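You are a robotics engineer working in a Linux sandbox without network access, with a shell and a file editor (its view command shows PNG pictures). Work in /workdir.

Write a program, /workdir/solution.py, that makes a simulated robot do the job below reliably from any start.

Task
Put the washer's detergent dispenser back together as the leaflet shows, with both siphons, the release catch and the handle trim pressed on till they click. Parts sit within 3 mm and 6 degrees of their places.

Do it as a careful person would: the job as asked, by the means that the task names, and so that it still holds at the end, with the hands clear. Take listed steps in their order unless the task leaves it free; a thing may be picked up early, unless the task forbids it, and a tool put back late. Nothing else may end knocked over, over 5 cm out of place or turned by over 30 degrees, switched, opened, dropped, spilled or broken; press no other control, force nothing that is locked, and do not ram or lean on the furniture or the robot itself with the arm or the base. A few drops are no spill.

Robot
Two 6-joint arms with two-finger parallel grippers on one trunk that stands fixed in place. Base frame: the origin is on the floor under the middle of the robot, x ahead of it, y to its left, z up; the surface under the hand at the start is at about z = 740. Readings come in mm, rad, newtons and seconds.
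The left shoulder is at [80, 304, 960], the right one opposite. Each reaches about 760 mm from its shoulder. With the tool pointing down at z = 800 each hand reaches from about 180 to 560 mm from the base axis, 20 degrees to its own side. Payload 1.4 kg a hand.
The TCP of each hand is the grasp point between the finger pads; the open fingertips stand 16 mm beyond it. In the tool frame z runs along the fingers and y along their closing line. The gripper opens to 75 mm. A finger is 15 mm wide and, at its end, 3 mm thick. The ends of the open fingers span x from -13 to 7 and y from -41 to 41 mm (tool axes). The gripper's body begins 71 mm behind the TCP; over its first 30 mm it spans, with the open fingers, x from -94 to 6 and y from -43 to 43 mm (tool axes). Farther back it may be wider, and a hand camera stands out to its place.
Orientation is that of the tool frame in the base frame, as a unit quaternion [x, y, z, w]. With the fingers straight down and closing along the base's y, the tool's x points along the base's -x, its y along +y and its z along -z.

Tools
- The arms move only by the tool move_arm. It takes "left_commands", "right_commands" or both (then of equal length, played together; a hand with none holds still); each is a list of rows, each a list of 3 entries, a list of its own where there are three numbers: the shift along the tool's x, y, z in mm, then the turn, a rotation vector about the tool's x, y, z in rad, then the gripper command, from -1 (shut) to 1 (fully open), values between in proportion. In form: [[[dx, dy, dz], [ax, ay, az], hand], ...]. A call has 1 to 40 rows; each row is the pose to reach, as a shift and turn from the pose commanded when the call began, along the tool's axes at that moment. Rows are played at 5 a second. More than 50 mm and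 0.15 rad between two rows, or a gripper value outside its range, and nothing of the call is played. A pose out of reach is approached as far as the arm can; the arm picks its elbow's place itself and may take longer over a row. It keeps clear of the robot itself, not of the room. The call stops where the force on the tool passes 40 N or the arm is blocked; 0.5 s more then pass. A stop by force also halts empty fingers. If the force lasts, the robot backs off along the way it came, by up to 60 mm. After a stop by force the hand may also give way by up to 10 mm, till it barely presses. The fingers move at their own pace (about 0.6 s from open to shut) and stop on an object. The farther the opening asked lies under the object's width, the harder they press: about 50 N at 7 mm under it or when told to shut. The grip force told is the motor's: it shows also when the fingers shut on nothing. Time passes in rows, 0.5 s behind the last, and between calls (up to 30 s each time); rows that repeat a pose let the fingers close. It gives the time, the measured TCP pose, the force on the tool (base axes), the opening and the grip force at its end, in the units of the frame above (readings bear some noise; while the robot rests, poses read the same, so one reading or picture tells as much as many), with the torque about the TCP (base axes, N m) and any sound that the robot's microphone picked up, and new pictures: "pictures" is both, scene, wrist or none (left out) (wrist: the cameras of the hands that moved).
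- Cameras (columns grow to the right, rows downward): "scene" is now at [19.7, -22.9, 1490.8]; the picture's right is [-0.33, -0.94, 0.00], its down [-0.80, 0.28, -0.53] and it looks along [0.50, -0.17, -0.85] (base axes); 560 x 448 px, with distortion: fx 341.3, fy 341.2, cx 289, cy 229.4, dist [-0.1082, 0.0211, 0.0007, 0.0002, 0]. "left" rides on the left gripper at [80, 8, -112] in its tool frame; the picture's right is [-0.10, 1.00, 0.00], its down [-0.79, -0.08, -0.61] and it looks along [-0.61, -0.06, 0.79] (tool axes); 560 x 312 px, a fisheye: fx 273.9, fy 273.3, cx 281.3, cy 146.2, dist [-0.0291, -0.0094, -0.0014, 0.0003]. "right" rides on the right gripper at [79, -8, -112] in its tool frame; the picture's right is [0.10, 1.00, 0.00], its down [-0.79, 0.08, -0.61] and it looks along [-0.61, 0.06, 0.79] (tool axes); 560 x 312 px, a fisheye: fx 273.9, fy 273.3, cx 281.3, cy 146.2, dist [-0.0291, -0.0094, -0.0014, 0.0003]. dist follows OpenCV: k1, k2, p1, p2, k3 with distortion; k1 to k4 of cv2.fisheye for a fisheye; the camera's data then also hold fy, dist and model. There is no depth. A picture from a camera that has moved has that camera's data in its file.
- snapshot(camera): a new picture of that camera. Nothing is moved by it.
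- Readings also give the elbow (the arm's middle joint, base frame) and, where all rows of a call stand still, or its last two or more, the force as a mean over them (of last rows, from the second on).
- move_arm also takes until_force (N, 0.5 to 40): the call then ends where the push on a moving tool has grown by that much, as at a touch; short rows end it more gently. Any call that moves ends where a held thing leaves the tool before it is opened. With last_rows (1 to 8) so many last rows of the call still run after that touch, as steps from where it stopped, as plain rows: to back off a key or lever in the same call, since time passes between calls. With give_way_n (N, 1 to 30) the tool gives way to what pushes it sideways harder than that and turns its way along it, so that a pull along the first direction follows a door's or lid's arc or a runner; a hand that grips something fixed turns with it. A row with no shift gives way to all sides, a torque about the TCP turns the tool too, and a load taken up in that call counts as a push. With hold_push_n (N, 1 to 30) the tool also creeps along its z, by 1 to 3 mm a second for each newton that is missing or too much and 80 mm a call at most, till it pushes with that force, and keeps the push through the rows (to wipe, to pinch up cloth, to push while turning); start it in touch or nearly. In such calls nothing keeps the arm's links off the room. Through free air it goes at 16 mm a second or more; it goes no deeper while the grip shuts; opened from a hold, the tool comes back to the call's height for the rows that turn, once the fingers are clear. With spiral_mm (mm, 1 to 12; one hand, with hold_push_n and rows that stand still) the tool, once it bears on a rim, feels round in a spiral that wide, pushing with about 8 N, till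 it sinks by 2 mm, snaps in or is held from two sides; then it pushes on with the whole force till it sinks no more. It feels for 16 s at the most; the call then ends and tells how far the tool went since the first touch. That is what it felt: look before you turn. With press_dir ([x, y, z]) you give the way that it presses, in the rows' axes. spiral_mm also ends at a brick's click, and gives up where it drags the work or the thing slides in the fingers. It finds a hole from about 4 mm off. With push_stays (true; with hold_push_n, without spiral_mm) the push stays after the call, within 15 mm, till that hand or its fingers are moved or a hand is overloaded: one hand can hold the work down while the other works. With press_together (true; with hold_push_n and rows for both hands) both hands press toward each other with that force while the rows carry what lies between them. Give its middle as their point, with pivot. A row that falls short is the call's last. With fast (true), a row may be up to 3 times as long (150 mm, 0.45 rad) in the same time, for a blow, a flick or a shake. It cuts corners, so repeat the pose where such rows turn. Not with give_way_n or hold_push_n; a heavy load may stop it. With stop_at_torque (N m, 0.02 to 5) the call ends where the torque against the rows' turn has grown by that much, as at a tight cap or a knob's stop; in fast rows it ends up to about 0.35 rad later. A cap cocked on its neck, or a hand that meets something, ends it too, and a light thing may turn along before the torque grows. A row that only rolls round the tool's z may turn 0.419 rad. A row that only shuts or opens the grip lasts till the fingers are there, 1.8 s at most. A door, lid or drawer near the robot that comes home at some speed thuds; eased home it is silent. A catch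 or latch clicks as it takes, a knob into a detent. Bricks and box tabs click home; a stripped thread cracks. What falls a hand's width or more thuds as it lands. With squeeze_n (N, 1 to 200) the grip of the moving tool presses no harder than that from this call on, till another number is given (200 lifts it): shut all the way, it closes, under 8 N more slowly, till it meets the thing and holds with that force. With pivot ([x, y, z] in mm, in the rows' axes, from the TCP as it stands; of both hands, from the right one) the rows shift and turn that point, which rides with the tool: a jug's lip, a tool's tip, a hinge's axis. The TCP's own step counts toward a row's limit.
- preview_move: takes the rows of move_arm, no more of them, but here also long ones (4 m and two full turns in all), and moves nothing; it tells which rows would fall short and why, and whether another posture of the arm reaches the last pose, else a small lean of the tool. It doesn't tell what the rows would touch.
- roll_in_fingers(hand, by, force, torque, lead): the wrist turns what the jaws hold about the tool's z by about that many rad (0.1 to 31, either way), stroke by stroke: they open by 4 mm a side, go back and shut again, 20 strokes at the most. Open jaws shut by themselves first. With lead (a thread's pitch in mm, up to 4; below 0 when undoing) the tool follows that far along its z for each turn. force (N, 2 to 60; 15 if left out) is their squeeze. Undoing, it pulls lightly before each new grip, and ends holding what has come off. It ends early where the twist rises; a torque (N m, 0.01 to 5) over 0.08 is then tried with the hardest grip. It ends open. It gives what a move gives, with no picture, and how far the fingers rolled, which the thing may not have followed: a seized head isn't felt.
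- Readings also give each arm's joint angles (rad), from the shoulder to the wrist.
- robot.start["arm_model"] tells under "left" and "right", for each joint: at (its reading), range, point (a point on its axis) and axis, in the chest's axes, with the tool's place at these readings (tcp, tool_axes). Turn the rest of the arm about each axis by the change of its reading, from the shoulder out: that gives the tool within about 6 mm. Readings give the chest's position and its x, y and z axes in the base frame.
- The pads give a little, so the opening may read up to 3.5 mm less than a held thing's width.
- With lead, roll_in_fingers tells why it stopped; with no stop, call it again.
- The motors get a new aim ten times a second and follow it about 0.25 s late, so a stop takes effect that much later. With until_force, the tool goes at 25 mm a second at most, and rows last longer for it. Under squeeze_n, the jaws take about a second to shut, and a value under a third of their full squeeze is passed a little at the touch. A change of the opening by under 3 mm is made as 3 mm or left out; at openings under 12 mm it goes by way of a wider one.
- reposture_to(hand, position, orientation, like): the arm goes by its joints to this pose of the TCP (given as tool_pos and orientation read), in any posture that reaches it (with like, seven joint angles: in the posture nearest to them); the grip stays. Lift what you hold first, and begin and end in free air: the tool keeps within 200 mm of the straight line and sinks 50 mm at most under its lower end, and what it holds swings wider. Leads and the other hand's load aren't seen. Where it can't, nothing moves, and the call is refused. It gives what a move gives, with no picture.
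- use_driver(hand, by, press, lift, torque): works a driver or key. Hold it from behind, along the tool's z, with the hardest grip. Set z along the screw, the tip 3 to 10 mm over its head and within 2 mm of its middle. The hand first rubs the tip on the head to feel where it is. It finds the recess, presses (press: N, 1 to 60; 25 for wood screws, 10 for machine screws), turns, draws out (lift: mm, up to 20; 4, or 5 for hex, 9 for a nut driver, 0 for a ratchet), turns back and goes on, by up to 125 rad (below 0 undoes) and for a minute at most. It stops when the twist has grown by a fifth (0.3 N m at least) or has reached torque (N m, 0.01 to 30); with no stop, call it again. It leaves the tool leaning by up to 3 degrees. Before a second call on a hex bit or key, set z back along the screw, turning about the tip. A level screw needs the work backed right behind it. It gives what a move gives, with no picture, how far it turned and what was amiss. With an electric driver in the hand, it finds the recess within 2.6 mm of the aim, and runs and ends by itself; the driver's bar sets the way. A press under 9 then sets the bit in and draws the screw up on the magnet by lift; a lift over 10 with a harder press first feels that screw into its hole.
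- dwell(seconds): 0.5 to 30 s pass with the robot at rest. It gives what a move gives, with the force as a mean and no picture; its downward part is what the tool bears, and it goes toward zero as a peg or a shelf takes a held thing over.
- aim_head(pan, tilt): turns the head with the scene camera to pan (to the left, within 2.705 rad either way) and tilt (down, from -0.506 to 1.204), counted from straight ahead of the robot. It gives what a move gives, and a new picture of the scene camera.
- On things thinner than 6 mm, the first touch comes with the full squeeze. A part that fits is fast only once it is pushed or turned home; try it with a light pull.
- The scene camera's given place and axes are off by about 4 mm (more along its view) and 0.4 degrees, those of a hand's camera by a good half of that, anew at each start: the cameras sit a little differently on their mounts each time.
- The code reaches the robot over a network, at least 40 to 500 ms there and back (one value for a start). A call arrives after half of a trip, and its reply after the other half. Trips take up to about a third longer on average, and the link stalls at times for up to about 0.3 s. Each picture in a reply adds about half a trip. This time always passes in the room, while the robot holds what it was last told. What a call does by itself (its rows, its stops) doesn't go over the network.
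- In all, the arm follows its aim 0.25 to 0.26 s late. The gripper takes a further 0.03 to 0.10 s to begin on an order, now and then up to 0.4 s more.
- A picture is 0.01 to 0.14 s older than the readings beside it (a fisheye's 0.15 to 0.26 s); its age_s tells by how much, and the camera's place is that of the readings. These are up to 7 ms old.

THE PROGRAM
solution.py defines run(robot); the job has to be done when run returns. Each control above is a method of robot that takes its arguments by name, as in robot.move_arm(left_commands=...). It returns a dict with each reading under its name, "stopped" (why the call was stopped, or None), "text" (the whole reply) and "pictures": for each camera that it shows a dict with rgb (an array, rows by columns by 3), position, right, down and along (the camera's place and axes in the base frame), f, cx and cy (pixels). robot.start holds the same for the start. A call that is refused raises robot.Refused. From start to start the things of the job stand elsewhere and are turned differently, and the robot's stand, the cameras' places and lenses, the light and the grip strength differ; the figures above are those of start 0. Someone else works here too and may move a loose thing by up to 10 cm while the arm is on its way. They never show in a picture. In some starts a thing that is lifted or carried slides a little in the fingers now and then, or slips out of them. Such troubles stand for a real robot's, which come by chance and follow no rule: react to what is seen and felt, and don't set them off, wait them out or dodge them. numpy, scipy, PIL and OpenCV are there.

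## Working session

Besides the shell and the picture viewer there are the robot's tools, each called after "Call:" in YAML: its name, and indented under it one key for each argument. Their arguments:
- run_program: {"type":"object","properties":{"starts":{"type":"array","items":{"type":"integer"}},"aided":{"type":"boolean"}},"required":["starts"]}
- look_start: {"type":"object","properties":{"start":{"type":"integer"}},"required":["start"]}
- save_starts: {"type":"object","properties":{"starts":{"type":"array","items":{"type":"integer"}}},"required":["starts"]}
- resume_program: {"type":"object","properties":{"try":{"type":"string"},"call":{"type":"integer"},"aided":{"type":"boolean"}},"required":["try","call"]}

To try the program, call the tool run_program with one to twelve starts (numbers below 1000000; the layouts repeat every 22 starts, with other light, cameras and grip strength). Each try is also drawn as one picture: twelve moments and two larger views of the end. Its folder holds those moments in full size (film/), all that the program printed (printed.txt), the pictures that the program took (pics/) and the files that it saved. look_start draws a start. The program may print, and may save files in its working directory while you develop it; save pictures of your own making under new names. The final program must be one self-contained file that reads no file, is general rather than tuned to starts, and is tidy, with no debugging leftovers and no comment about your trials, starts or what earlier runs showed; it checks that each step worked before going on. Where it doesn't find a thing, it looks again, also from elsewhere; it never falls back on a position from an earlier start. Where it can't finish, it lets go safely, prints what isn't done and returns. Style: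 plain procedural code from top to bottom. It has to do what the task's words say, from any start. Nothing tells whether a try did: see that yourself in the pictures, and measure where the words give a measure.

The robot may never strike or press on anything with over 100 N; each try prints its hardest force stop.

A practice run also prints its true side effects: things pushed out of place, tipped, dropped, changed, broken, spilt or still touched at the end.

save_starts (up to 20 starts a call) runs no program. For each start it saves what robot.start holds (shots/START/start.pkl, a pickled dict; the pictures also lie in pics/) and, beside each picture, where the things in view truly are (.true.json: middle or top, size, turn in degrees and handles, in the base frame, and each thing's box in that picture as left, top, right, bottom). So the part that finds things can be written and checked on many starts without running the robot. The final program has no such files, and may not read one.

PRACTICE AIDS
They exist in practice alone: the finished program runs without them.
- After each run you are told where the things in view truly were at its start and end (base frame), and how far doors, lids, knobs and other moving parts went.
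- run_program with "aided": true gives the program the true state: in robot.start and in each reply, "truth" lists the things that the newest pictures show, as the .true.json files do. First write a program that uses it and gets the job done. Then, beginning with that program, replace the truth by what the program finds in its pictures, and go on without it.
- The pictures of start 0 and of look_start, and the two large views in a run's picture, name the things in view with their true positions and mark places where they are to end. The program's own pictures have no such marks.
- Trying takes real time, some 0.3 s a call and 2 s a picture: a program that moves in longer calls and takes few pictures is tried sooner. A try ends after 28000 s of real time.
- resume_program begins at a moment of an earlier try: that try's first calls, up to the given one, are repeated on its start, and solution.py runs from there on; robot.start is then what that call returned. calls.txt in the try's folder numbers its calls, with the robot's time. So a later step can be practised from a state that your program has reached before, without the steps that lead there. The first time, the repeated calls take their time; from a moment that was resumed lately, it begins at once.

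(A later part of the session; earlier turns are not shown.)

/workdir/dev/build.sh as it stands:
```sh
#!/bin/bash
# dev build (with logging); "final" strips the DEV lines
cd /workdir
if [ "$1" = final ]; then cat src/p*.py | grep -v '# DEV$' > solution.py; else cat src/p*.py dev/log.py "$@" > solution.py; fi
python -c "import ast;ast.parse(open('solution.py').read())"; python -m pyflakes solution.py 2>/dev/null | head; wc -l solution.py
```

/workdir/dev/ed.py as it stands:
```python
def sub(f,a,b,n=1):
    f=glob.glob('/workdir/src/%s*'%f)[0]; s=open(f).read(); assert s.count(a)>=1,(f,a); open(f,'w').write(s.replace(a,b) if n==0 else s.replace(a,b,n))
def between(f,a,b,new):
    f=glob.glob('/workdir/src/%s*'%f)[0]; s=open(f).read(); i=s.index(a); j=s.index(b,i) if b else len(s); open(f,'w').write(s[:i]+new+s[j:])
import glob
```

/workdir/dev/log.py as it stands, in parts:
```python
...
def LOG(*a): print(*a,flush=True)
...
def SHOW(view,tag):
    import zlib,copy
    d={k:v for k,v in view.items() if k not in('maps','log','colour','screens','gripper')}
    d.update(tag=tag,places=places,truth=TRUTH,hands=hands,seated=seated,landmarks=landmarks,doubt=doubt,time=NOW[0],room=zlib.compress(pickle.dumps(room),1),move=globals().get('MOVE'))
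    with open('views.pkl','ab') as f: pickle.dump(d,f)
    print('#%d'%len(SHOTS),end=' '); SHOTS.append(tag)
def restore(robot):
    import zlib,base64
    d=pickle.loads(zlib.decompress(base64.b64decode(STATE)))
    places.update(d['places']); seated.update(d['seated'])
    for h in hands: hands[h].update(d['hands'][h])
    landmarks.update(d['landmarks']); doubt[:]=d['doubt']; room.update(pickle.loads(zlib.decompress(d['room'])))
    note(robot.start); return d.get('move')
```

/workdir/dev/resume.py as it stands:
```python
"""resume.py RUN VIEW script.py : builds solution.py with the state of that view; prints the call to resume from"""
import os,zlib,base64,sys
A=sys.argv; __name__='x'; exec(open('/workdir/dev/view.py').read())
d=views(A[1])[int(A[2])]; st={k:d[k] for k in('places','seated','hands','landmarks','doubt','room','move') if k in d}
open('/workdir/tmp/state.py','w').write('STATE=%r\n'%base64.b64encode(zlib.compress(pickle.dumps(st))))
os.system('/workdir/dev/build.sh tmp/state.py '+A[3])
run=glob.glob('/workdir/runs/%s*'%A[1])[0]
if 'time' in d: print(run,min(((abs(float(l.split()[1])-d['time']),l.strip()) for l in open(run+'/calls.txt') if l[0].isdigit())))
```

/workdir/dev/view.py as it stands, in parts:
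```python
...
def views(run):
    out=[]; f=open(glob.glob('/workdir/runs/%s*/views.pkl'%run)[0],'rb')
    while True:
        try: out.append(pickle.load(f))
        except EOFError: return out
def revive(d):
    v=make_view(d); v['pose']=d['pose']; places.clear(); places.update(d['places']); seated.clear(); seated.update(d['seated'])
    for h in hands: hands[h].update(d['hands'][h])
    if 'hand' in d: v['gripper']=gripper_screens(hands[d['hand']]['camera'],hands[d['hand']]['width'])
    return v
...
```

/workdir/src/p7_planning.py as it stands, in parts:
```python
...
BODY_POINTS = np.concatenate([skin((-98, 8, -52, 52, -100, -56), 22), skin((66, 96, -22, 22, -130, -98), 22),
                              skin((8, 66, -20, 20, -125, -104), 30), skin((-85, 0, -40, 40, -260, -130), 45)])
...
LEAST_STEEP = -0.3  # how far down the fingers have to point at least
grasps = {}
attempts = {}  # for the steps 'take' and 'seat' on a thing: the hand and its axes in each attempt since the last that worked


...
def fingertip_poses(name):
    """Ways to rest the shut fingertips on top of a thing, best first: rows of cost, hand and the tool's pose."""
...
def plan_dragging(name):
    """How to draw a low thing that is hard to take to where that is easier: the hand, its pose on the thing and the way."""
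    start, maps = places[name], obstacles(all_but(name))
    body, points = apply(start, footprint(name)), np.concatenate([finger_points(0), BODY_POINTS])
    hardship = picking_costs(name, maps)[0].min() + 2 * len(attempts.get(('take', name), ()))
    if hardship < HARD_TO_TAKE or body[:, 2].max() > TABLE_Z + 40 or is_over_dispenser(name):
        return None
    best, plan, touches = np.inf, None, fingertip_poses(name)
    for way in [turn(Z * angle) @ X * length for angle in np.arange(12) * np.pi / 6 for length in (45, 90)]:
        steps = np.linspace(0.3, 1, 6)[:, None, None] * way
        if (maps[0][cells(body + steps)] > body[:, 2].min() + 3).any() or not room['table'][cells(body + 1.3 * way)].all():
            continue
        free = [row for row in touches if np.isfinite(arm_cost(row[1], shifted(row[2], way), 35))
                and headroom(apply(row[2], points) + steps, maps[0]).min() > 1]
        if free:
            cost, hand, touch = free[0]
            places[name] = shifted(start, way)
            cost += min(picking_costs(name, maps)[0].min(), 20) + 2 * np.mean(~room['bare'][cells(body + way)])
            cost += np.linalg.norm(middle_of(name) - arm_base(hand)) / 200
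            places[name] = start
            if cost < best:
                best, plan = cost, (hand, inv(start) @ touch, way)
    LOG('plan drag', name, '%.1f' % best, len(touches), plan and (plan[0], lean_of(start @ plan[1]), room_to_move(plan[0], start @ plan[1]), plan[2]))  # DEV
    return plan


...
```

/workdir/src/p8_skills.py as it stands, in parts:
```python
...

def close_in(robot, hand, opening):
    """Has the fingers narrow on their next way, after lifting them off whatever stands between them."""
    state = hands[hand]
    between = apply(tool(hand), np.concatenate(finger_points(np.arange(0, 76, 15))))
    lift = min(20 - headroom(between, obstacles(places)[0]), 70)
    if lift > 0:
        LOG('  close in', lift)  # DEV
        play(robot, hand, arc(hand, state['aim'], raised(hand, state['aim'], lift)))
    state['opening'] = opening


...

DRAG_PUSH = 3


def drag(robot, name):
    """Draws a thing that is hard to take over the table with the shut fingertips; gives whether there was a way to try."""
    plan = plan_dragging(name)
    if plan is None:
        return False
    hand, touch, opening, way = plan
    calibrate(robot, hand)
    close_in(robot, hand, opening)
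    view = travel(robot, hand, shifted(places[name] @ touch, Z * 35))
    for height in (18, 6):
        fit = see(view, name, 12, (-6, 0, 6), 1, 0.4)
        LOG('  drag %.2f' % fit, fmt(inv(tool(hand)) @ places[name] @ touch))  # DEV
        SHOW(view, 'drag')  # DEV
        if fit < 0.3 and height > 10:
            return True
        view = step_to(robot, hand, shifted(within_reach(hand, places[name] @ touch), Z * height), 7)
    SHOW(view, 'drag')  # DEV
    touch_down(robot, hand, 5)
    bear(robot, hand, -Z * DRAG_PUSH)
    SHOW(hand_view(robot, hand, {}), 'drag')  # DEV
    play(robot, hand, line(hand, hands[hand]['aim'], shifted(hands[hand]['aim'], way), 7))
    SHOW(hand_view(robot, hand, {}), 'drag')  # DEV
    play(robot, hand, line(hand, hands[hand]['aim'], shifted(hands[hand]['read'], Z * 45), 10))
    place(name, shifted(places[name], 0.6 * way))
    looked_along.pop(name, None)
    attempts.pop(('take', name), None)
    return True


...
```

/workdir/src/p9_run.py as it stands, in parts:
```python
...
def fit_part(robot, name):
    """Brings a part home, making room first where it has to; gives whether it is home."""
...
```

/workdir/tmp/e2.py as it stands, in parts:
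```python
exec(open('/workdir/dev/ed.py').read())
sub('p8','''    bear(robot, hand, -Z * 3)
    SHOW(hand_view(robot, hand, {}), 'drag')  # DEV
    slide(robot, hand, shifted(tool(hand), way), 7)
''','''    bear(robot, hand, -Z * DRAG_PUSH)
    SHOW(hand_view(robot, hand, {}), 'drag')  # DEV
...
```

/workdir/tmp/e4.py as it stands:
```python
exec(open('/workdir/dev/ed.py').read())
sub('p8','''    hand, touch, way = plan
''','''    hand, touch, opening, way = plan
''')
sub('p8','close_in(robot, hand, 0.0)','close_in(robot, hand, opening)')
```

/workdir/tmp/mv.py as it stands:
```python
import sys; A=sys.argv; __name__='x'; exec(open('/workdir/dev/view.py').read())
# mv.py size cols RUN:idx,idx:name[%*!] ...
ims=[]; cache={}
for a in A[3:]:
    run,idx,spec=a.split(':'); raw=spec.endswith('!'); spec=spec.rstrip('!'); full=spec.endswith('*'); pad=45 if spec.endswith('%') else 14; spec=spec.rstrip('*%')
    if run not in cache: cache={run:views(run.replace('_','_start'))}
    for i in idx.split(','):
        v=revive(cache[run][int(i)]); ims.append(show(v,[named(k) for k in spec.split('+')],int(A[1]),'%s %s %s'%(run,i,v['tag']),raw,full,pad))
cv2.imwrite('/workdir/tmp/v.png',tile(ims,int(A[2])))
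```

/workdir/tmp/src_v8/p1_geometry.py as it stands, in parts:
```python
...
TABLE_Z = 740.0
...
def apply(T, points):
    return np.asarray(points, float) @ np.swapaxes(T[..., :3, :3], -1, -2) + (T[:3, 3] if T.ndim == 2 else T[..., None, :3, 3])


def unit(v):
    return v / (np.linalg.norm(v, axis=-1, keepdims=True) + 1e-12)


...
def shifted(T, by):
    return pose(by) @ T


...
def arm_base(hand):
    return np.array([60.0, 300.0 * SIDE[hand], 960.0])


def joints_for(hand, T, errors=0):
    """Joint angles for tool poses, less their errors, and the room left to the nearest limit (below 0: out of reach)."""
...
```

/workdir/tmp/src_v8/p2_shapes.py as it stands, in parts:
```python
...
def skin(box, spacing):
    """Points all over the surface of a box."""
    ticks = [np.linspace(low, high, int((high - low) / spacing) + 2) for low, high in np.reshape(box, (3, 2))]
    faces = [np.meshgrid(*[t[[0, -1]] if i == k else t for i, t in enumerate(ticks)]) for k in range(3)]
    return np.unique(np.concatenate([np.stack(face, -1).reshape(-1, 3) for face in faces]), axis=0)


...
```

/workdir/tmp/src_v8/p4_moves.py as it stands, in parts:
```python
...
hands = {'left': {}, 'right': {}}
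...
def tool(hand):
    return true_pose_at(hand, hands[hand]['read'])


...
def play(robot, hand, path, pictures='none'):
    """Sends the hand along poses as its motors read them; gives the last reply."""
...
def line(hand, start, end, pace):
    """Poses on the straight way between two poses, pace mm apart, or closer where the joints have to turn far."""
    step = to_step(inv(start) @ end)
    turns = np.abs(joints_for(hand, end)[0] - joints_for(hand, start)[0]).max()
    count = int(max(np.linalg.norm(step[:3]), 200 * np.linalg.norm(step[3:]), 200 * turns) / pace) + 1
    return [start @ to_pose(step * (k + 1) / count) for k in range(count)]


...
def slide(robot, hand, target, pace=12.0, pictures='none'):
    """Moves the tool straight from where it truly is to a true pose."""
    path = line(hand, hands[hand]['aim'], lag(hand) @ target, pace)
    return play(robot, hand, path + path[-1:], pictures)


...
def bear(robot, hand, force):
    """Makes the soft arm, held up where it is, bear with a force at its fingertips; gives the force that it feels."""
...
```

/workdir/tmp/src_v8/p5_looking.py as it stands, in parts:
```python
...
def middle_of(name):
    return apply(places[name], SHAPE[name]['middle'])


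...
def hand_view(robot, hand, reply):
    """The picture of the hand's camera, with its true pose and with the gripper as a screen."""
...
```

```bash
cd /workdir; cat > tmp/e5.py <<'E'
exec(open('/workdir/dev/ed.py').read())
sub('p8','''    hand, touch, opening, way = plan
''','''    hand, touch, way = plan
    strokes.append((middle_of(name), unit(way)))
''')
sub('p8','close_in(robot, hand, opening)\n    view','close_in(robot, hand, 0.0)\n    view')
sub('p8','''    bear(robot, hand, -Z * DRAG_PUSH)
    SHOW(hand_view(robot, hand, {}), 'drag')  # DEV
    play(robot, hand, line(hand, hands[hand]['aim'], shifted(hands[hand]['aim'], way), 7))
''','''    bear(robot, hand, -Z * 3)
    SHOW(hand_view(robot, hand, {}), 'drag')  # DEV
    slide(robot, hand, shifted(tool(hand), way), 7)
''')
sub('p8','DRAG_PUSH = 3\n\n\n','')
sub('p7','''grasps = {}
''','''grasps = {}
strokes = []  # for each attempt to drag a thing: where it lay and in which direction it was drawn
''')
sub('p7','''    """How to draw a low thing that is hard to take to where that is easier: the hand, its pose on the thing and the way."""
''','''    """How to draw a low thing that is hard to take to where that is easier: the hand, its pose on the thing and the way.

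    Across its narrow side is best, since a thing that the fingertips slide on may still tip over that way.
    """
''')
sub('p7','''    best, plan, touches = np.inf, None, fingertip_poses(name)
''','''    best, plan, touches = np.inf, None, fingertip_poses(name)
    in_vain = [direction for spot, direction in strokes if np.linalg.norm(spot - middle_of(name)) < 10]
''')
sub('p7','''            cost += np.linalg.norm(middle_of(name) - arm_base(hand)) / 200
''','''            cost += np.linalg.norm(middle_of(name) - arm_base(hand)) / 200 + np.ptp(body @ unit(way)) / 15
            cost += sum(direction @ unit(way) > 0.9 for direction in in_vain)
''')
E
python tmp/e5.py; diff <(cat tmp/src_v8/p*.py) <(cat src/p*.py) | cut -c1-150; cat > dev/r4.py <<'E'

def run(robot):
    restore(robot)
    LOG('RESULT',fit_part(robot,'release catch'))
    LOG('t=%.0f' % NOW[0],'\n'+'.'*2500)
E
python dev/resume.py 039_start344 104 dev/r4.py
```

```text
1100a1101
> strokes = []  # for each attempt to drag a thing: where it lay and in which direction it was drawn
1383c1384,1387
<     """How to draw a low thing that is hard to take to where that is easier: the hand, its pose on the thing and the way."""
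---
>     """How to draw a low thing that is hard to take to where that is easier: the hand, its pose on the thing and the way.
> 
>     Across its narrow side is best, since a thing that the fingertips slide on may still tip over that way.
>     """
1389a1394
>     in_vain = [direction for spot, direction in strokes if np.linalg.norm(spot - middle_of(name)) < 10]
1400c1405,1406
<             cost += np.linalg.norm(middle_of(name) - arm_base(hand)) / 200
---
>             cost += np.linalg.norm(middle_of(name) - arm_base(hand)) / 200 + np.ptp(body @ unit(way)) / 15
>             cost += sum(direction @ unit(way) > 0.9 for direction in in_vain)
1463c1469
<     return np.concatenate([finger_points(max(state['opening'], state['width'])), BODY_POINTS] + load)
---
>     return np.concatenate([*finger_points(np.linspace(state['opening'], state['width'], 3)), BODY_POINTS] + load)
1529a1536,1546
> def close_in(robot, hand, opening):
>     """Has the fingers narrow on their next way, after lifting them off whatever stands between them."""
>     state = hands[hand]
>     between = apply(tool(hand), np.concatenate(finger_points(np.arange(0, 76, 15))))
>     lift = min(20 - headroom(between, obstacles(places)[0]), 70)
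>     if lift > 0:
>         LOG('  close in', lift)  # DEV
>         play(robot, hand, arc(hand, state['aim'], raised(hand, state['aim'], lift)))
>     state['opening'] = opening
> 
> 
1717c1734,1735
<     state['opening'], up, loose = move['opening'], upward(anchor @ move['pick']), 3 if is_propped(name, anchor) else 1
---
>     close_in(robot, hand, move['opening'])
>     up, loose = upward(anchor @ move['pick']), 3 if is_propped(name, anchor) else 1
1767a1786
>     strokes.append((middle_of(name), unit(way)))
1769c1788
<     hands[hand]['opening'] = 0.0
---
>     close_in(robot, hand, 0.0)
1978c1997
<         if not has_lost(hand) and off[2] < home + max(5, 0.5 * entry) and np.linalg.norm(off[:2]) < 6:
---
>         if not has_lost(hand) and off[2] < home + max(5, 0.5 * entry) and np.linalg.norm(off[:2]) < max(6, 0.4 * min(entry, 22)):
2123c2142
<     for attempt in range(16):
---
>     for attempt in range(24):
2248 solution.py
/workdir/runs/039_start344 (0.0, '217 726.0 s move_arm')
```

Call:
resume_program:
  try: "039_start344"
  call: 217
  aided: false

```text
start 344: the program ran to its end; ended at 1402 s after 204 calls; force stops 0; side effects: none; picture: runs/045_start344/film.png
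truly, at the start (base frame, mm): detergent dispenser middle [542.0, 242.0, 768.0], turned -88.0 degrees; gel flap middle [528.0, 570.0, 779.0], turned -124.0 degrees; bleach baffle middle [472.0, 487.0, 779.0], turned -124.0 degrees; softener cover middle [654.0, 10.0, 753.0], turned 53.0 degrees; front panel middle [307.0, 285.0, 776.0], turned -81.0 degrees; blue siphon middle [549.0, -13.0, 749.0], turned -159.0 degrees; green siphon middle [337.0, -99.0, 749.0], turned 13.0 degrees; release catch middle [711.0, -89.0, 751.0], turned 67.0 degrees; handle trim middle [477.0, 64.0, 747.0], turned 134.0 degrees; drying mat middle [532.0, 242.0, 741.0], turned -88.0 degrees; slotted rest middle [533.0, 506.0, 750.0], turned -124.0 degrees
truly, at the end (base frame, mm): detergent dispenser middle [463.0, 242.0, 768.0], turned 179.0 degrees; gel flap middle [528.0, 570.0, 779.0], turned -124.0 degrees; bleach baffle middle [472.0, 487.0, 779.0], turned -124.0 degrees; softener cover middle [452.0, 193.0, 800.0], turned -1.0 degrees; front panel middle [307.0, 285.0, 776.0], turned -81.0 degrees; green siphon middle [407.0, 186.0, 768.0], turned -72.0 degrees; release catch middle [506.0, 160.0, 794.0], turned 0.0 degrees; handle trim middle [477.0, 64.0, 747.0], turned 134.0 degrees; drying mat middle [532.0, 242.0, 741.0], turned -88.0 degrees; slotted rest middle [533.0, 506.0, 750.0], turned -124.0 degrees; leaflet middle [838.0, 337.0, 873.0], turned -89.0 degrees
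................................................................................................................................................................................................................................................................................................................................................................................................................................................................................................................................................................................................................................................................................................................................................................................................................................................................................................................................................................................................................................................................................................................................................................................................................................................................................................................................................................................................................................................................................................................................................................................................................................................................................................................................................................................................................................................................................................................................................................................................................................................................................................................................................................................................................................................................................................................................................................................................................................................................................................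...................................................................................................
```

```bash
cd /workdir; grep -vE '^\.{100}' runs/045_start344/printed.txt | grep -E "inspect|RESULT|plan|shut|close in|>>" | sed 's/np.float64//g; s/array//g; s/release catch//; s/#[0-9]* //g' | cut -c1-150 | head -50
```

```text
inspect  right 1.00 [717.1 -86.2 750.8] [ 0. -0.  1.]
plan drag  7.5 60 ('right', (55.60725490002221), (([ 0.3,  1.4,  0.9,  0.1,  1.4, -1.6]), (0.25828514978593375)), ([-90.,   0.,   0.]))
inspect  right 1.00 [726.  -91.8 750.7] [-0.  0.  1.]
inspect  right 1.00 [722.2 -89.3 750.8] [0. 0. 1.]
plan drag  8.1 60 ('right', (55.60725490002222), (([ 0.3,  1.4,  0.8,  0.1,  1.4, -1.6]), (0.21876032852892763)), ([-77.9, -45. ,   0. ]))
inspect  right 1.00 [715.9 -98.4 751.7] [ 0. -0.  1.]
inspect  right 1.00 [711.3 -95.2 750.7] [0. 0. 1.]
plan drag  7.3 60 ('right', (50.726549792650474), (([ 0.3,  1.4,  0.8,  0.2,  1.4, -1.6]), (0.21575699046851127)), ([-90.,   0.,   0.]))
inspect  right 0.91 [ 687.4 -114.2  754.4] [1. 0. 0.]
inspect  right 0.98 [723.5 -88.2 751.4] [ 0.  0. -1.]
inspect  right 1.00 [709.9 -94.3 750.8] [-0. -0.  1.]
plan  14.1 right w19+23 lean 56->50 skew 29 roll -53->72 m 0.41 0.69 to [430. -45.] up [0. 0. 1.] yaw 59 gap 24
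  shut 0.0 [11.4  0.   4.4][ 0.   0.9 -0. ]
inspect  right 0.60 [768.8 -50.8 754.9] [ 1. -0.  0.]
inspect  right 1.00 [711.4 -98.3 750.6] [-0.  0.  1.]
plan drag  7.6 60 ('right', (50.72654979265047), (([ 0.3,  1.4,  0.8,  0.2,  1.4, -1.6]), (0.2231566661255704)), ([-77.9, -45. ,   0. ]))
inspect  right 0.95 [ 705.4 -121.5  755. ] [1. 0. 0.]
inspect  right 0.99 [ 693.6 -119.6  754.7] [1. 0. 0.]
plan  5.9 right w19+24 lean 49->-39 skew 0 roll -14->101 m 0.41 0.28 to [250.  45.] up [0. 0. 1.] yaw 30 gap 24
  shut 0.0 [-8.1 -0.  -2.1][-0.  -0.9 -0. ]
inspect  right 0.00 [ 696.8 -120.5  755. ] [1. 0. 0.]
inspect  right 1.00 [ 696.1 -121.6  754.8] [1. 0. 0.]
plan  6.8 right w19+24 lean 49->-39 skew 0 roll -10->101 m 0.44 0.28 to [250.  45.] up [0. 0. 1.] yaw 30 gap 24
  shut 0.0 [-1.3  0.  -0.2][ 0.  -0.1 -0. ]
inspect  right 0.42 [838.2 -13.2 755.6] [-1.  0.  0.]
inspect  right 0.99 [ 697.5 -121.7  754.8] [ 1. -0. -0.]
plan  7.9 right w19+24 lean 49->-39 skew 0 roll -11->101 m 0.41 0.28 to [250.  45.] up [0. 0. 1.] yaw 30 gap 24
  shut 0.0 [-0.6  0.  -0.6][ 0.   0.3 -0. ]
inspect  right 0.00 [ 699.1 -120.9  755. ] [ 1. -0.  0.]
inspect  right 0.95 [ 696.9 -121.2  754.9] [ 1. -0. -0.]
plan drag  8.8 60 ('right', (45.86397053617527), (([ 0.3,  1.3,  0.9,  0.3,  1.4, -1.6]), (0.2790800915845)), ([-77.9, -45. ,   0. ]))
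inspect  right 0.98 [ 679.5 -128.4  751.2] [ 0. -0. -1.]
inspect  right 0.99 [ 683.6 -132.2  751. ] [ 0.  0. -1.]
plan  11.9 right w19+24 lean 50->50 skew 0 roll -9->-99 m 0.54 0.32 to [ 385. -225.] up [ 0.  0. -1.] yaw 0 gap 24
  shut 18.5 [-2.5  0.  -2.7][ 0.  -0.4  0. ]
inspect  right 1.00 [ 383.3 -220.1  751.3] [ 0. -0. -1.]
plan  8.2 right w19+24 lean -39->50 skew 0 roll 76->-100 m 0.72 0.30 to [ 385. -236.] up [1. 0. 0.] yaw 0 gap 24
  shut 18.5 [ 0.3  0.  -0.4][ 0. -0. -0.]
inspect  right 1.00 [ 380.7 -221.7  754.7] [ 1.  0. -0.]
plan  5.1 left w19+24 lean 49->-39 skew 0 roll -26->-54 m 0.70 0.57 to [340.  90.] up [0. 0. 1.] yaw -30 gap 24
  shut 18.2 [ 4.9 -0.   2. ][-0.  -0.6 -0. ]
inspect  left 0.98 [341.4  90.9 750.9] [ 0. -0.  1.]
plan  1.4 left w30+24 lean 0->0 skew 0 roll 4->101 m 0.86 0.29 to SEAT up [0. 0. 1.] yaw 89 gap 9
  shut 29.2 [-1.1  0.  -0.4][ 0.  -0.2 -0. ]
   >> heard: snap [-0.6 -0.1 18.3] t=1396
RESULT True
```

```bash
cd /workdir; grep -vE '^\.{100}' runs/045_start344/printed.txt | grep -A7 -E "plan release catch (5.9|6.8)" | grep -E "pick|shut" | cut -c1-100; python - <<'E'
__name__='x'; exec(open('/workdir/dev/view.py').read())
V=views('045_start344'); ids=[i for i,v in enumerate(V) if v['tag']=='pick'][5:15]; print(ids)
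n1=len(skin((-98, 8, -52, 52, -100, -56), 22)); n2=n1+len(skin((66, 96, -22, 22, -130, -98), 22))
for i in ids:
    v=revive(V[i]); T=tool('right'); print(i,'%.0f'%V[i]['time'],'cam %.0f'%(apply(T,BODY_POINTS[n1:n2])[:,2].min()-TABLE_Z),'tip %.0f'%(apply(T,(6,0,16.))[2]-TABLE_Z),(hands['right']['aim']-hands['right']['read'])[:3,3],joints_for('right',hands['right']['read'])[0])
import os; os.system('python tmp/mv.py 260 5 "045_344:%s:release catch%%"'%','.join(map(str,ids)))
E
```

```text
  pick 0.91 [21.1 -3.8 45.3][ 1.9 -0.1  2. ] anchor [ 5.2 -2.   3.1]
#37   pick 0.63 [ 5.1  0.2 17.7][-3.3 -0.  -3.4] anchor [ 3.  -0.6  0.8]
#38   pick 0.02 [-6.2 -2.3 -2.7][-0.1 -0.5 -0.4] anchor [ 3.  -0.6  0.8]
#39   pick 0.00 [8.  1.1 1.1][-0.4  1.1  0.3] anchor [ 3.  -0.6  0.8]
#40   pick 0.00 [-0.   0.   0.3][-0.  -0.1  0.3] anchor [ 3.  -0.6  0.8]
#41   shut 0.0 [-8.1 -0.  -2.1][-0.  -0.9 -0. ]
  pick 0.87 [22.  -1.6 46.1][-3.8 -0.2 -3.1] anchor [1.5 2.2 2.3]
#44   pick 0.79 [ 8.2 -3.  18.5][1.6 0.7 1.4] anchor [3.3 0.2 2.1]
#45   pick 0.31 [-8.5  1.1 -0.3][ 0.5 -0.8 -0.3] anchor [3.3 0.2 2.1]
#46   pick 0.29 [ 3.7 -2.9 -0. ][0.  0.9 0.3] anchor [3.3 0.2 2.1]
#47   pick 0.29 [-1.8 -1.3 -0.5][-0.1 -0.5 -0.1] anchor [3.3 0.2 2.1]
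#48   shut 0.0 [-1.3  0.  -0.2][ 0.  -0.1 -0. ]
[37, 38, 39, 40, 41, 44, 45, 46, 47, 48]
37 1000 cam 62 tip 57 [-0.84 -1.   -3.45] [ 0.18  1.21  0.84  0.4   1.24 -0.28]
38 1002 cam 29 tip 25 [ 0.71  1.51 -1.39] [ 0.19  1.31  0.78  0.36  1.27 -0.23]
39 1004 cam 9 tip 3 [1.79 0.77 3.42] [ 0.19  1.45  0.56  0.46  1.22 -0.29]
40 1007 cam 18 tip 17 [-2.16 -0.87 -3.04] [ 0.19  1.45  0.52  0.46  1.22 -0.29]
41 1009 cam 15 tip 10 [-2.37 -0.82 -3.24] [ 0.19  1.46  0.52  0.48  1.21 -0.3 ]
44 1040 cam 63 tip 58 [-0.24 -0.83 -3.97] [ 0.2   1.18  0.89  0.36  1.33 -0.19]
45 1042 cam 32 tip 29 [-2.81 -1.04 -7.16] [ 0.19  1.32  0.74  0.38  1.25 -0.25]
46 1044 cam 11 tip 4 [-1.02  2.7  -2.06] [ 0.19  1.45  0.57  0.44  1.28 -0.23]
47 1047 cam 16 tip 14 [-1.48 -0.68 -4.55] [ 0.2   1.43  0.58  0.41  1.29 -0.22]
48 1049 cam 15 tip 9 [-0.14 -1.48 -3.26] [ 0.2   1.46  0.53  0.46  1.29 -0.22]
```

View /workdir/tmp/v.png

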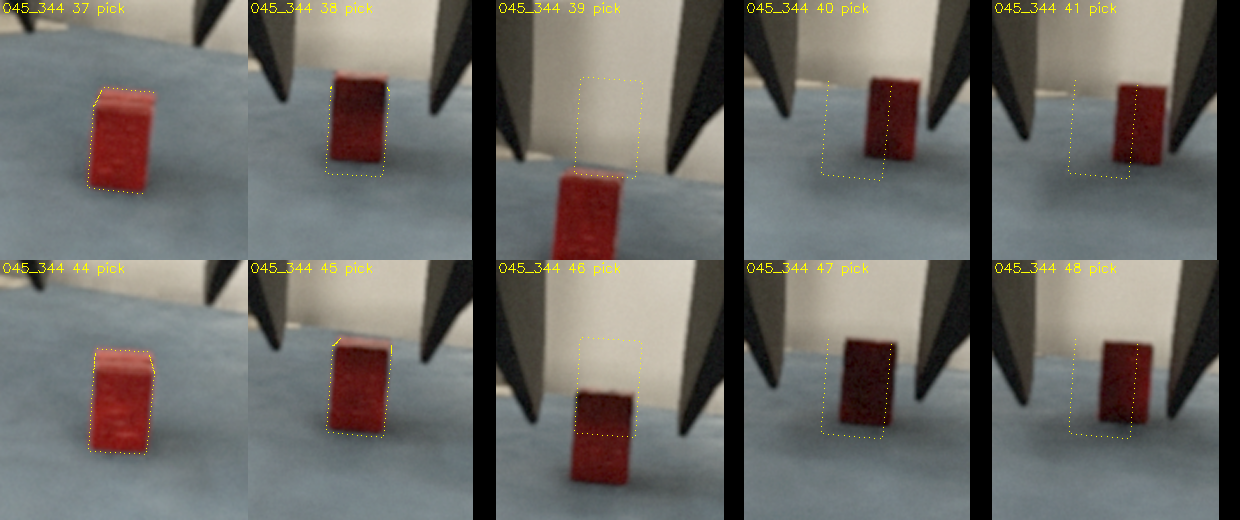

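```bash
cd /workdir; rm -rf tmp/src_v9; cp -r src tmp/src_v9; dev/build.sh
```

```text
2242 solution.py
```

Call:
run_program:
  starts: [352,355,359,361,362,363,364,366,368,369,370,371]
  aided: false

```text
start 352: the program ran to its end; ended at 1190 s after 391 calls; force stops 0; side effects: none; picture: runs/046_start352/film.png
truly, at the start (base frame, mm): detergent dispenser middle [550.0, -244.0, 768.0], turned -140.0 degrees; gel flap middle [689.0, 73.0, 779.0], turned -95.0 degrees; bleach baffle middle [679.0, -26.0, 779.0], turned -95.0 degrees; softener cover middle [268.0, -254.0, 753.0], turned -50.0 degrees; front panel middle [414.0, -39.0, 776.0], turned -84.0 degrees; blue siphon middle [322.0, -203.0, 749.0], turned -49.0 degrees; green siphon middle [482.0, -485.0, 749.0], turned 57.0 degrees; release catch middle [352.0, -275.0, 751.0], turned -170.0 degrees; handle trim middle [371.0, -366.0, 747.0], turned 52.0 degrees; drying mat middle [543.0, -237.0, 741.0], turned -140.0 degrees
truly, at the end (base frame, mm): detergent dispenser middle [521.0, -279.0, 768.0], turned -161.0 degrees; gel flap middle [578.0, -306.0, 779.0], turned 19.0 degrees; bleach baffle middle [473.0, -308.0, 779.0], turned -161.0 degrees; softener cover middle [527.0, -329.0, 800.0], turned -161.0 degrees; front panel middle [489.0, -186.0, 781.0], turned -161.0 degrees; blue siphon middle [528.0, -331.0, 768.0], turned 175.0 degrees; green siphon middle [487.0, -350.0, 768.0], turned 124.0 degrees; release catch middle [589.0, -340.0, 794.0], turned 19.0 degrees; handle trim middle [487.0, -180.0, 818.0], turned -161.0 degrees
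................................................................................................................................................................................................................................................................................................................................................................................................................................................................................................................................................................................................................................................................................................................................................................................................................................................................................................................................................................................................................................................................................................................................................................................................................................................................................................................................................................................................................................................................................................................................................................................................................................................................................................................................................................................................................................................................................................................................................................................................................................................................................................................................................................................................................................................................................................................................................................................................................................................................................................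...................................................................................................

start 355: the program ran to its end; ended at 1125 s after 368 calls; force stops 0; side effects: none; picture: runs/046_start355/film.png
truly, at the start (base frame, mm): detergent dispenser middle [607.0, -45.0, 768.0], turned -87.0 degrees; gel flap middle [485.0, 254.0, 779.0], turned -103.0 degrees; bleach baffle middle [462.0, 156.0, 779.0], turned -103.0 degrees; softener cover middle [528.0, -300.0, 753.0], turned -162.0 degrees; front panel middle [556.0, 314.0, 781.0], turned 65.0 degrees; blue siphon middle [402.0, -3.0, 749.0], turned -168.0 degrees; green siphon middle [462.0, -192.0, 749.0], turned 49.0 degrees; release catch middle [391.0, -265.0, 751.0], turned -23.0 degrees; handle trim middle [699.0, -233.0, 747.0], turned -66.0 degrees; drying mat middle [597.0, -45.0, 741.0], turned -87.0 degrees; slotted rest middle [513.0, 196.0, 750.0], turned -103.0 degrees
truly, at the end (base frame, mm): detergent dispenser middle [374.0, -43.0, 765.0], turned -160.0 degrees; gel flap middle [431.0, -71.0, 776.0], turned 20.0 degrees; bleach baffle middle [326.0, -73.0, 776.0], turned -161.0 degrees; softener cover middle [380.0, -93.0, 797.0], turned 19.0 degrees; front panel middle [340.0, 49.0, 778.0], turned -160.0 degrees; green siphon middle [341.0, -114.0, 765.0], turned 167.0 degrees; release catch middle [443.0, -104.0, 791.0], turned 20.0 degrees; handle trim middle [338.0, 55.0, 815.0], turned 19.0 degrees
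................................................................................................................................................................................................................................................................................................................................................................................................................................................................................................................................................................................................................................................................................................................................................................................................................................................................................................................................................................................................................................................................................................................................................................................................................................................................................................................................................................................................................................................................................................................................................................................................................................................................................................................................................................................................................................................................................................................................................................................................................................................................................................................................................................................................................................................................................................................................................................................................................................................................................................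...................................................................................................

start 359: the program ran to its end; ended at 1536 s after 478 calls; force stops 0; side effects: none; picture: runs/046_start359/film.png
truly, at the start (base frame, mm): detergent dispenser middle [580.0, 100.0, 768.0], turned -90.0 degrees; gel flap middle [535.0, 426.0, 779.0], turned -104.0 degrees; bleach baffle middle [512.0, 329.0, 779.0], turned -104.0 degrees; softener cover middle [607.0, -80.0, 753.0], turned -105.0 degrees; front panel middle [344.0, 288.0, 776.0], turned 71.0 degrees; blue siphon middle [380.0, 10.0, 749.0], turned 17.0 degrees; green siphon middle [364.0, 78.0, 749.0], turned -30.0 degrees; release catch middle [409.0, 138.0, 751.0], turned -176.0 degrees; handle trim middle [669.0, -241.0, 747.0], turned -66.0 degrees; slotted rest middle [562.0, 368.0, 750.0], turned -104.0 degrees; drying mat middle [570.0, 100.0, 741.0], turned -90.0 degrees
truly, at the end (base frame, mm): detergent dispenser middle [454.0, 163.0, 768.0], turned -24.0 degrees; gel flap middle [431.0, 222.0, 779.0], turned 156.0 degrees; bleach baffle middle [508.0, 152.0, 781.0], turned 156.0 degrees; softener cover middle [482.0, 203.0, 801.0], turned 155.0 degrees; front panel middle [413.0, 74.0, 780.0], turned -24.0 degrees; blue siphon middle [485.0, 206.0, 768.0], turned 7.0 degrees; green siphon middle [527.0, 192.0, 770.0], turned -160.0 degrees; release catch middle [446.0, 255.0, 794.0], turned 160.0 degrees; handle trim middle [409.0, 68.0, 816.0], turned -24.0 degrees
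................................................................................................................................................................................................................................................................................................................................................................................................................................................................................................................................................................................................................................................................................................................................................................................................................................................................................................................................................................................................................................................................................................................................................................................................................................................................................................................................................................................................................................................................................................................................................................................................................................................................................................................................................................................................................................................................................................................................................................................................................................................................................................................................................................................................................................................................................................................................................................................................................................................................................................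...................................................................................................

start 361: the program ran to its end; ended at 1345 s after 435 calls; force stops 0; side effects: none; picture: runs/046_start361/film.png
truly, at the start (base frame, mm): detergent dispenser middle [639.0, -108.0, 768.0], turned -88.0 degrees; gel flap middle [474.0, 176.0, 779.0], turned -79.0 degrees; bleach baffle middle [494.0, 78.0, 779.0], turned -79.0 degrees; softener cover middle [518.0, -450.0, 753.0], turned 141.0 degrees; front panel middle [646.0, 181.0, 780.0], turned -162.0 degrees; blue siphon middle [626.0, -303.0, 749.0], turned -135.0 degrees; green siphon middle [464.0, -211.0, 749.0], turned 138.0 degrees; release catch middle [375.0, -300.0, 751.0], turned -136.0 degrees; handle trim middle [422.0, -87.0, 747.0], turned -168.0 degrees; slotted rest middle [523.0, 135.0, 750.0], turned -79.0 degrees; drying mat middle [629.0, -108.0, 741.0], turned -88.0 degrees
truly, at the end (base frame, mm): detergent dispenser middle [403.0, -53.0, 767.0], turned -140.0 degrees; gel flap middle [466.0, -59.0, 779.0], turned -140.0 degrees; bleach baffle middle [369.0, -98.0, 778.0], turned 41.0 degrees; softener cover middle [427.0, -97.0, 799.0], turned 40.0 degrees; front panel middle [340.0, 21.0, 778.0], turned -140.0 degrees; green siphon middle [397.0, -132.0, 767.0], turned 85.0 degrees; release catch middle [489.0, -86.0, 794.0], turned 41.0 degrees; handle trim middle [334.0, 27.0, 814.0], turned -140.0 degrees
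................................................................................................................................................................................................................................................................................................................................................................................................................................................................................................................................................................................................................................................................................................................................................................................................................................................................................................................................................................................................................................................................................................................................................................................................................................................................................................................................................................................................................................................................................................................................................................................................................................................................................................................................................................................................................................................................................................................................................................................................................................................................................................................................................................................................................................................................................................................................................................................................................................................................................................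...................................................................................................

start 362: the program ran to its end; ended at 1308 s after 480 calls; force stops 0; side effects: none; picture: runs/046_start362/film.png
truly, at the start (base frame, mm): detergent dispenser middle [574.0, 35.0, 768.0], turned -88.0 degrees; gel flap middle [366.0, 364.0, 779.0], turned -85.0 degrees; bleach baffle middle [375.0, 264.0, 779.0], turned -85.0 degrees; softener cover middle [636.0, -295.0, 753.0], turned -39.0 degrees; front panel middle [456.0, 322.0, 782.0], turned -85.0 degrees; blue siphon middle [369.0, 13.0, 749.0], turned 77.0 degrees; green siphon middle [570.0, -105.0, 749.0], turned 170.0 degrees; release catch middle [505.0, -180.0, 751.0], turned -142.0 degrees; handle trim middle [350.0, -197.0, 747.0], turned -43.0 degrees; slotted rest middle [410.0, 318.0, 750.0], turned -85.0 degrees; drying mat middle [564.0, 34.0, 741.0], turned -88.0 degrees
truly, at the end (base frame, mm): detergent dispenser middle [368.0, 0.0, 767.0], turned -161.0 degrees; gel flap middle [424.0, -28.0, 779.0], turned 19.0 degrees; bleach baffle middle [319.0, -30.0, 777.0], turned -161.0 degrees; softener cover middle [372.0, -50.0, 798.0], turned 19.0 degrees; front panel middle [336.0, 92.0, 779.0], turned -161.0 degrees; green siphon middle [334.0, -71.0, 766.0], turned 137.0 degrees; release catch middle [436.0, -62.0, 794.0], turned 20.0 degrees; handle trim middle [333.0, 99.0, 816.0], turned -160.0 degrees; slotted rest middle [410.0, 318.0, 750.0], turned -85.0 degrees
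................................................................................................................................................................................................................................................................................................................................................................................................................................................................................................................................................................................................................................................................................................................................................................................................................................................................................................................................................................................................................................................................................................................................................................................................................................................................................................................................................................................................................................................................................................................................................................................................................................................................................................................................................................................................................................................................................................................................................................................................................................................................................................................................................................................................................................................................................................................................................................................................................................................................................................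...................................................................................................

start 363: the program ran to its end; ended at 1150 s after 374 calls; force stops 0; side effects: none; picture: runs/046_start363/film.png
truly, at the start (base frame, mm): detergent dispenser middle [616.0, 58.0, 768.0], turned -102.0 degrees; gel flap middle [501.0, 400.0, 779.0], turned -81.0 degrees; bleach baffle middle [516.0, 302.0, 779.0], turned -81.0 degrees; softener cover middle [722.0, -229.0, 753.0], turned -109.0 degrees; front panel middle [346.0, 284.0, 776.0], turned -82.0 degrees; blue siphon middle [397.0, 75.0, 749.0], turned 164.0 degrees; green siphon middle [387.0, 155.0, 749.0], turned -9.0 degrees; release catch middle [410.0, -11.0, 751.0], turned -128.0 degrees; handle trim middle [563.0, -149.0, 747.0], turned -155.0 degrees; slotted rest middle [548.0, 357.0, 750.0], turned -81.0 degrees; drying mat middle [607.0, 60.0, 741.0], turned -102.0 degrees
truly, at the end (base frame, mm): detergent dispenser middle [400.0, -77.0, 767.0], turned 161.0 degrees; gel flap middle [427.0, -135.0, 779.0], turned 161.0 degrees; bleach baffle middle [343.0, -71.0, 777.0], turned 161.0 degrees; softener cover middle [373.0, -120.0, 798.0], turned -19.0 degrees; front panel middle [432.0, 15.0, 780.0], turned 161.0 degrees; green siphon middle [329.0, -112.0, 765.0], turned 139.0 degrees; release catch middle [414.0, -168.0, 794.0], turned -19.0 degrees; handle trim middle [434.0, 22.0, 817.0], turned 161.0 degrees; slotted rest middle [548.0, 357.0, 750.0], turned -81.0 degrees
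................................................................................................................................................................................................................................................................................................................................................................................................................................................................................................................................................................................................................................................................................................................................................................................................................................................................................................................................................................................................................................................................................................................................................................................................................................................................................................................................................................................................................................................................................................................................................................................................................................................................................................................................................................................................................................................................................................................................................................................................................................................................................................................................................................................................................................................................................................................................................................................................................................................................................................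...................................................................................................

start 364: the program ran to its end; ended at 945 s after 326 calls; force stops 0; side effects: none; picture: runs/046_start364/film.png
truly, at the start (base frame, mm): detergent dispenser middle [302.0, 277.0, 765.0], turned -93.0 degrees; gel flap middle [389.0, 535.0, 779.0], turned -85.0 degrees; bleach baffle middle [398.0, 435.0, 779.0], turned -85.0 degrees; softener cover middle [355.0, 57.0, 753.0], turned -82.0 degrees; front panel middle [640.0, 479.0, 776.0], turned 92.0 degrees; blue siphon middle [523.0, -9.0, 749.0], turned 84.0 degrees; green siphon middle [504.0, 90.0, 749.0], turned -23.0 degrees; release catch middle [314.0, 156.0, 751.0], turned 56.0 degrees; handle trim middle [606.0, -16.0, 747.0], turned -144.0 degrees; slotted rest middle [433.0, 489.0, 750.0], turned -85.0 degrees; drying mat middle [520.0, 250.0, 741.0], turned -90.0 degrees
truly, at the end (base frame, mm): detergent dispenser middle [463.0, 239.0, 768.0], turned 179.0 degrees; gel flap middle [508.0, 193.0, 779.0], turned 179.0 degrees; bleach baffle middle [409.0, 228.0, 779.0], turned 179.0 degrees; softener cover middle [452.0, 190.0, 800.0], turned 179.0 degrees; front panel middle [465.0, 337.0, 781.0], turned 179.0 degrees; green siphon middle [408.0, 184.0, 768.0], turned 157.0 degrees; release catch middle [507.0, 158.0, 794.0], turned -180.0 degrees; handle trim middle [465.0, 344.0, 818.0], turned 179.0 degrees; slotted rest middle [433.0, 489.0, 750.0], turned -84.0 degrees
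................................................................................................................................................................................................................................................................................................................................................................................................................................................................................................................................................................................................................................................................................................................................................................................................................................................................................................................................................................................................................................................................................................................................................................................................................................................................................................................................................................................................................................................................................................................................................................................................................................................................................................................................................................................................................................................................................................................................................................................................................................................................................................................................................................................................................................................................................................................................................................................................................................................................................................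...................................................................................................

start 366: the program ran to its end; ended at 898 s after 259 calls; force stops 0; side effects: none; picture: runs/046_start366/film.png
truly, at the start (base frame, mm): detergent dispenser middle [542.0, 242.0, 768.0], turned -88.0 degrees; gel flap middle [528.0, 570.0, 779.0], turned -124.0 degrees; bleach baffle middle [472.0, 487.0, 779.0], turned -124.0 degrees; softener cover middle [654.0, 10.0, 753.0], turned 53.0 degrees; front panel middle [307.0, 285.0, 776.0], turned -81.0 degrees; blue siphon middle [549.0, -13.0, 749.0], turned -159.0 degrees; green siphon middle [337.0, -99.0, 749.0], turned 13.0 degrees; release catch middle [711.0, -89.0, 751.0], turned 67.0 degrees; handle trim middle [477.0, 64.0, 747.0], turned 134.0 degrees; drying mat middle [532.0, 242.0, 741.0], turned -88.0 degrees; slotted rest middle [533.0, 506.0, 750.0], turned -124.0 degrees
truly, at the end (base frame, mm): detergent dispenser middle [493.0, 242.0, 768.0], turned -179.0 degrees; gel flap middle [528.0, 570.0, 779.0], turned -124.0 degrees; bleach baffle middle [472.0, 487.0, 779.0], turned -124.0 degrees; softener cover middle [482.0, 193.0, 800.0], turned 1.0 degrees; front panel middle [307.0, 285.0, 776.0], turned -81.0 degrees; green siphon middle [439.0, 185.0, 768.0], turned 50.0 degrees; release catch middle [716.0, -89.0, 751.0], turned 66.0 degrees; handle trim middle [477.0, 64.0, 747.0], turned 134.0 degrees; slotted rest middle [533.0, 506.0, 750.0], turned -124.0 degrees
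................................................................................................................................................................................................................................................................................................................................................................................................................................................................................................................................................................................................................................................................................................................................................................................................................................................................................................................................................................................................................................................................................................................................................................................................................................................................................................................................................................................................................................................................................................................................................................................................................................................................................................................................................................................................................................................................................................................................................................................................................................................................................................................................................................................................................................................................................................................................................................................................................................................................................................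...................................................................................................

start 368: the program ran to its end; ended at 975 s after 336 calls; force stops 0; side effects: none; picture: runs/046_start368/film.png
truly, at the start (base frame, mm): detergent dispenser middle [587.0, -48.0, 768.0], turned -92.0 degrees; gel flap middle [511.0, 278.0, 779.0], turned -85.0 degrees; bleach baffle middle [519.0, 178.0, 779.0], turned -85.0 degrees; softener cover middle [349.0, -266.0, 753.0], turned 167.0 degrees; front panel middle [375.0, 274.0, 776.0], turned 136.0 degrees; blue siphon middle [367.0, -89.0, 749.0], turned 138.0 degrees; green siphon middle [557.0, -394.0, 749.0], turned 3.0 degrees; release catch middle [470.0, -325.0, 751.0], turned -53.0 degrees; handle trim middle [374.0, 9.0, 747.0], turned -111.0 degrees; slotted rest middle [555.0, 231.0, 750.0], turned -85.0 degrees; drying mat middle [577.0, -48.0, 741.0], turned -92.0 degrees
truly, at the end (base frame, mm): detergent dispenser middle [369.0, -5.0, 767.0], turned -161.0 degrees; gel flap middle [425.0, -34.0, 779.0], turned 19.0 degrees; bleach baffle middle [320.0, -35.0, 779.0], turned -161.0 degrees; softener cover middle [374.0, -55.0, 800.0], turned -161.0 degrees; front panel middle [337.0, 87.0, 778.0], turned -161.0 degrees; green siphon middle [335.0, -76.0, 768.0], turned -150.0 degrees; release catch middle [437.0, -67.0, 794.0], turned 19.0 degrees; handle trim middle [334.0, 95.0, 814.0], turned 19.0 degrees
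................................................................................................................................................................................................................................................................................................................................................................................................................................................................................................................................................................................................................................................................................................................................................................................................................................................................................................................................................................................................................................................................................................................................................................................................................................................................................................................................................................................................................................................................................................................................................................................................................................................................................................................................................................................................................................................................................................................................................................................................................................................................................................................................................................................................................................................................................................................................................................................................................................................................................................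...................................................................................................

start 369: the program ran to its end; ended at 1049 s after 377 calls; force stops 0; side effects: none; picture: runs/046_start369/film.png
truly, at the start (base frame, mm): detergent dispenser middle [622.0, -127.0, 768.0], turned -135.0 degrees; gel flap middle [763.0, 135.0, 779.0], turned -133.0 degrees; bleach baffle middle [695.0, 62.0, 779.0], turned -133.0 degrees; softener cover middle [279.0, -374.0, 753.0], turned -45.0 degrees; front panel middle [552.0, 166.0, 776.0], turned 8.0 degrees; blue siphon middle [519.0, -378.0, 749.0], turned 135.0 degrees; green siphon middle [494.0, -279.0, 749.0], turned 87.0 degrees; release catch middle [283.0, -290.0, 751.0], turned -31.0 degrees; handle trim middle [424.0, 6.0, 747.0], turned 13.0 degrees; drying mat middle [615.0, -120.0, 741.0], turned -135.0 degrees
truly, at the end (base frame, mm): detergent dispenser middle [400.0, -161.0, 767.0], turned -160.0 degrees; gel flap middle [457.0, -188.0, 779.0], turned -160.0 degrees; bleach baffle middle [351.0, -191.0, 777.0], turned -160.0 degrees; softener cover middle [405.0, -210.0, 798.0], turned -160.0 degrees; front panel middle [367.0, -69.0, 780.0], turned -160.0 degrees; green siphon middle [367.0, -232.0, 765.0], turned 31.0 degrees; release catch middle [469.0, -222.0, 793.0], turned 20.0 degrees; handle trim middle [364.0, -63.0, 816.0], turned 19.0 degrees
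................................................................................................................................................................................................................................................................................................................................................................................................................................................................................................................................................................................................................................................................................................................................................................................................................................................................................................................................................................................................................................................................................................................................................................................................................................................................................................................................................................................................................................................................................................................................................................................................................................................................................................................................................................................................................................................................................................................................................................................................................................................................................................................................................................................................................................................................................................................................................................................................................................................................................................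...................................................................................................

start 370: the program ran to its end; ended at 1208 s after 400 calls; force stops 0; side effects: none; picture: runs/046_start370/film.png
truly, at the start (base frame, mm): detergent dispenser middle [450.0, 8.0, 767.0], turned -131.0 degrees; gel flap middle [732.0, 12.0, 779.0], turned -132.0 degrees; bleach baffle middle [666.0, -63.0, 779.0], turned -132.0 degrees; softener cover middle [203.0, -208.0, 753.0], turned -50.0 degrees; front panel middle [623.0, 118.0, 776.0], turned -79.0 degrees; blue siphon middle [317.0, -96.0, 749.0], turned -171.0 degrees; green siphon middle [390.0, -332.0, 749.0], turned 99.0 degrees; release catch middle [350.0, -420.0, 751.0], turned 41.0 degrees; handle trim middle [308.0, -234.0, 747.0], turned -128.0 degrees; drying mat middle [544.0, -191.0, 741.0], turned -135.0 degrees; leaflet middle [704.0, -413.0, 873.0], turned -147.0 degrees
truly, at the end (base frame, mm): detergent dispenser middle [432.0, -79.0, 767.0], turned -140.0 degrees; gel flap middle [494.0, -84.0, 780.0], turned -139.0 degrees; bleach baffle middle [397.0, -124.0, 779.0], turned -139.0 degrees; softener cover middle [454.0, -122.0, 800.0], turned -140.0 degrees; front panel middle [368.0, -5.0, 778.0], turned -140.0 degrees; green siphon middle [426.0, -157.0, 768.0], turned -132.0 degrees; release catch middle [517.0, -112.0, 795.0], turned -139.0 degrees; handle trim middle [362.0, 1.0, 814.0], turned -140.0 degrees
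................................................................................................................................................................................................................................................................................................................................................................................................................................................................................................................................................................................................................................................................................................................................................................................................................................................................................................................................................................................................................................................................................................................................................................................................................................................................................................................................................................................................................................................................................................................................................................................................................................................................................................................................................................................................................................................................................................................................................................................................................................................................................................................................................................................................................................................................................................................................................................................................................................................................................................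...................................................................................................

start 371: the program ran to its end; ended at 944 s after 297 calls; force stops 0; side effects: none; picture: runs/046_start371/film.png
truly, at the start (base frame, mm): detergent dispenser middle [562.0, 73.0, 768.0], turned -93.0 degrees; gel flap middle [441.0, 411.0, 779.0], turned -105.0 degrees; bleach baffle middle [415.0, 314.0, 779.0], turned -105.0 degrees; softener cover middle [659.0, -216.0, 753.0], turned 72.0 degrees; front panel middle [490.0, 304.0, 782.0], turned 106.0 degrees; blue siphon middle [365.0, 202.0, 749.0], turned -162.0 degrees; green siphon middle [495.0, -242.0, 749.0], turned -5.0 degrees; release catch middle [297.0, -119.0, 751.0], turned -105.0 degrees; handle trim middle [506.0, -133.0, 747.0], turned -143.0 degrees; slotted rest middle [467.0, 352.0, 750.0], turned -105.0 degrees; drying mat middle [552.0, 74.0, 741.0], turned -93.0 degrees
truly, at the end (base frame, mm): detergent dispenser middle [401.0, 2.0, 767.0], turned -138.0 degrees; gel flap middle [464.0, -2.0, 780.0], turned 42.0 degrees; bleach baffle middle [367.0, -44.0, 778.0], turned -139.0 degrees; softener cover middle [425.0, -41.0, 800.0], turned -138.0 degrees; front panel middle [490.0, 304.0, 782.0], turned 106.0 degrees; green siphon middle [397.0, -76.0, 767.0], turned -136.0 degrees; release catch middle [487.0, -29.0, 795.0], turned 42.0 degrees; handle trim middle [506.0, -133.0, 747.0], turned -143.0 degrees; slotted rest middle [467.0, 352.0, 750.0], turned -105.0 degrees
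................................................................................................................................................................................................................................................................................................................................................................................................................................................................................................................................................................................................................................................................................................................................................................................................................................................................................................................................................................................................................................................................................................................................................................................................................................................................................................................................................................................................................................................................................................................................................................................................................................................................................................................................................................................................................................................................................................................................................................................................................................................................................................................................................................................................................................................................................................................................................................................................................................................................................................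...................................................................................................
```

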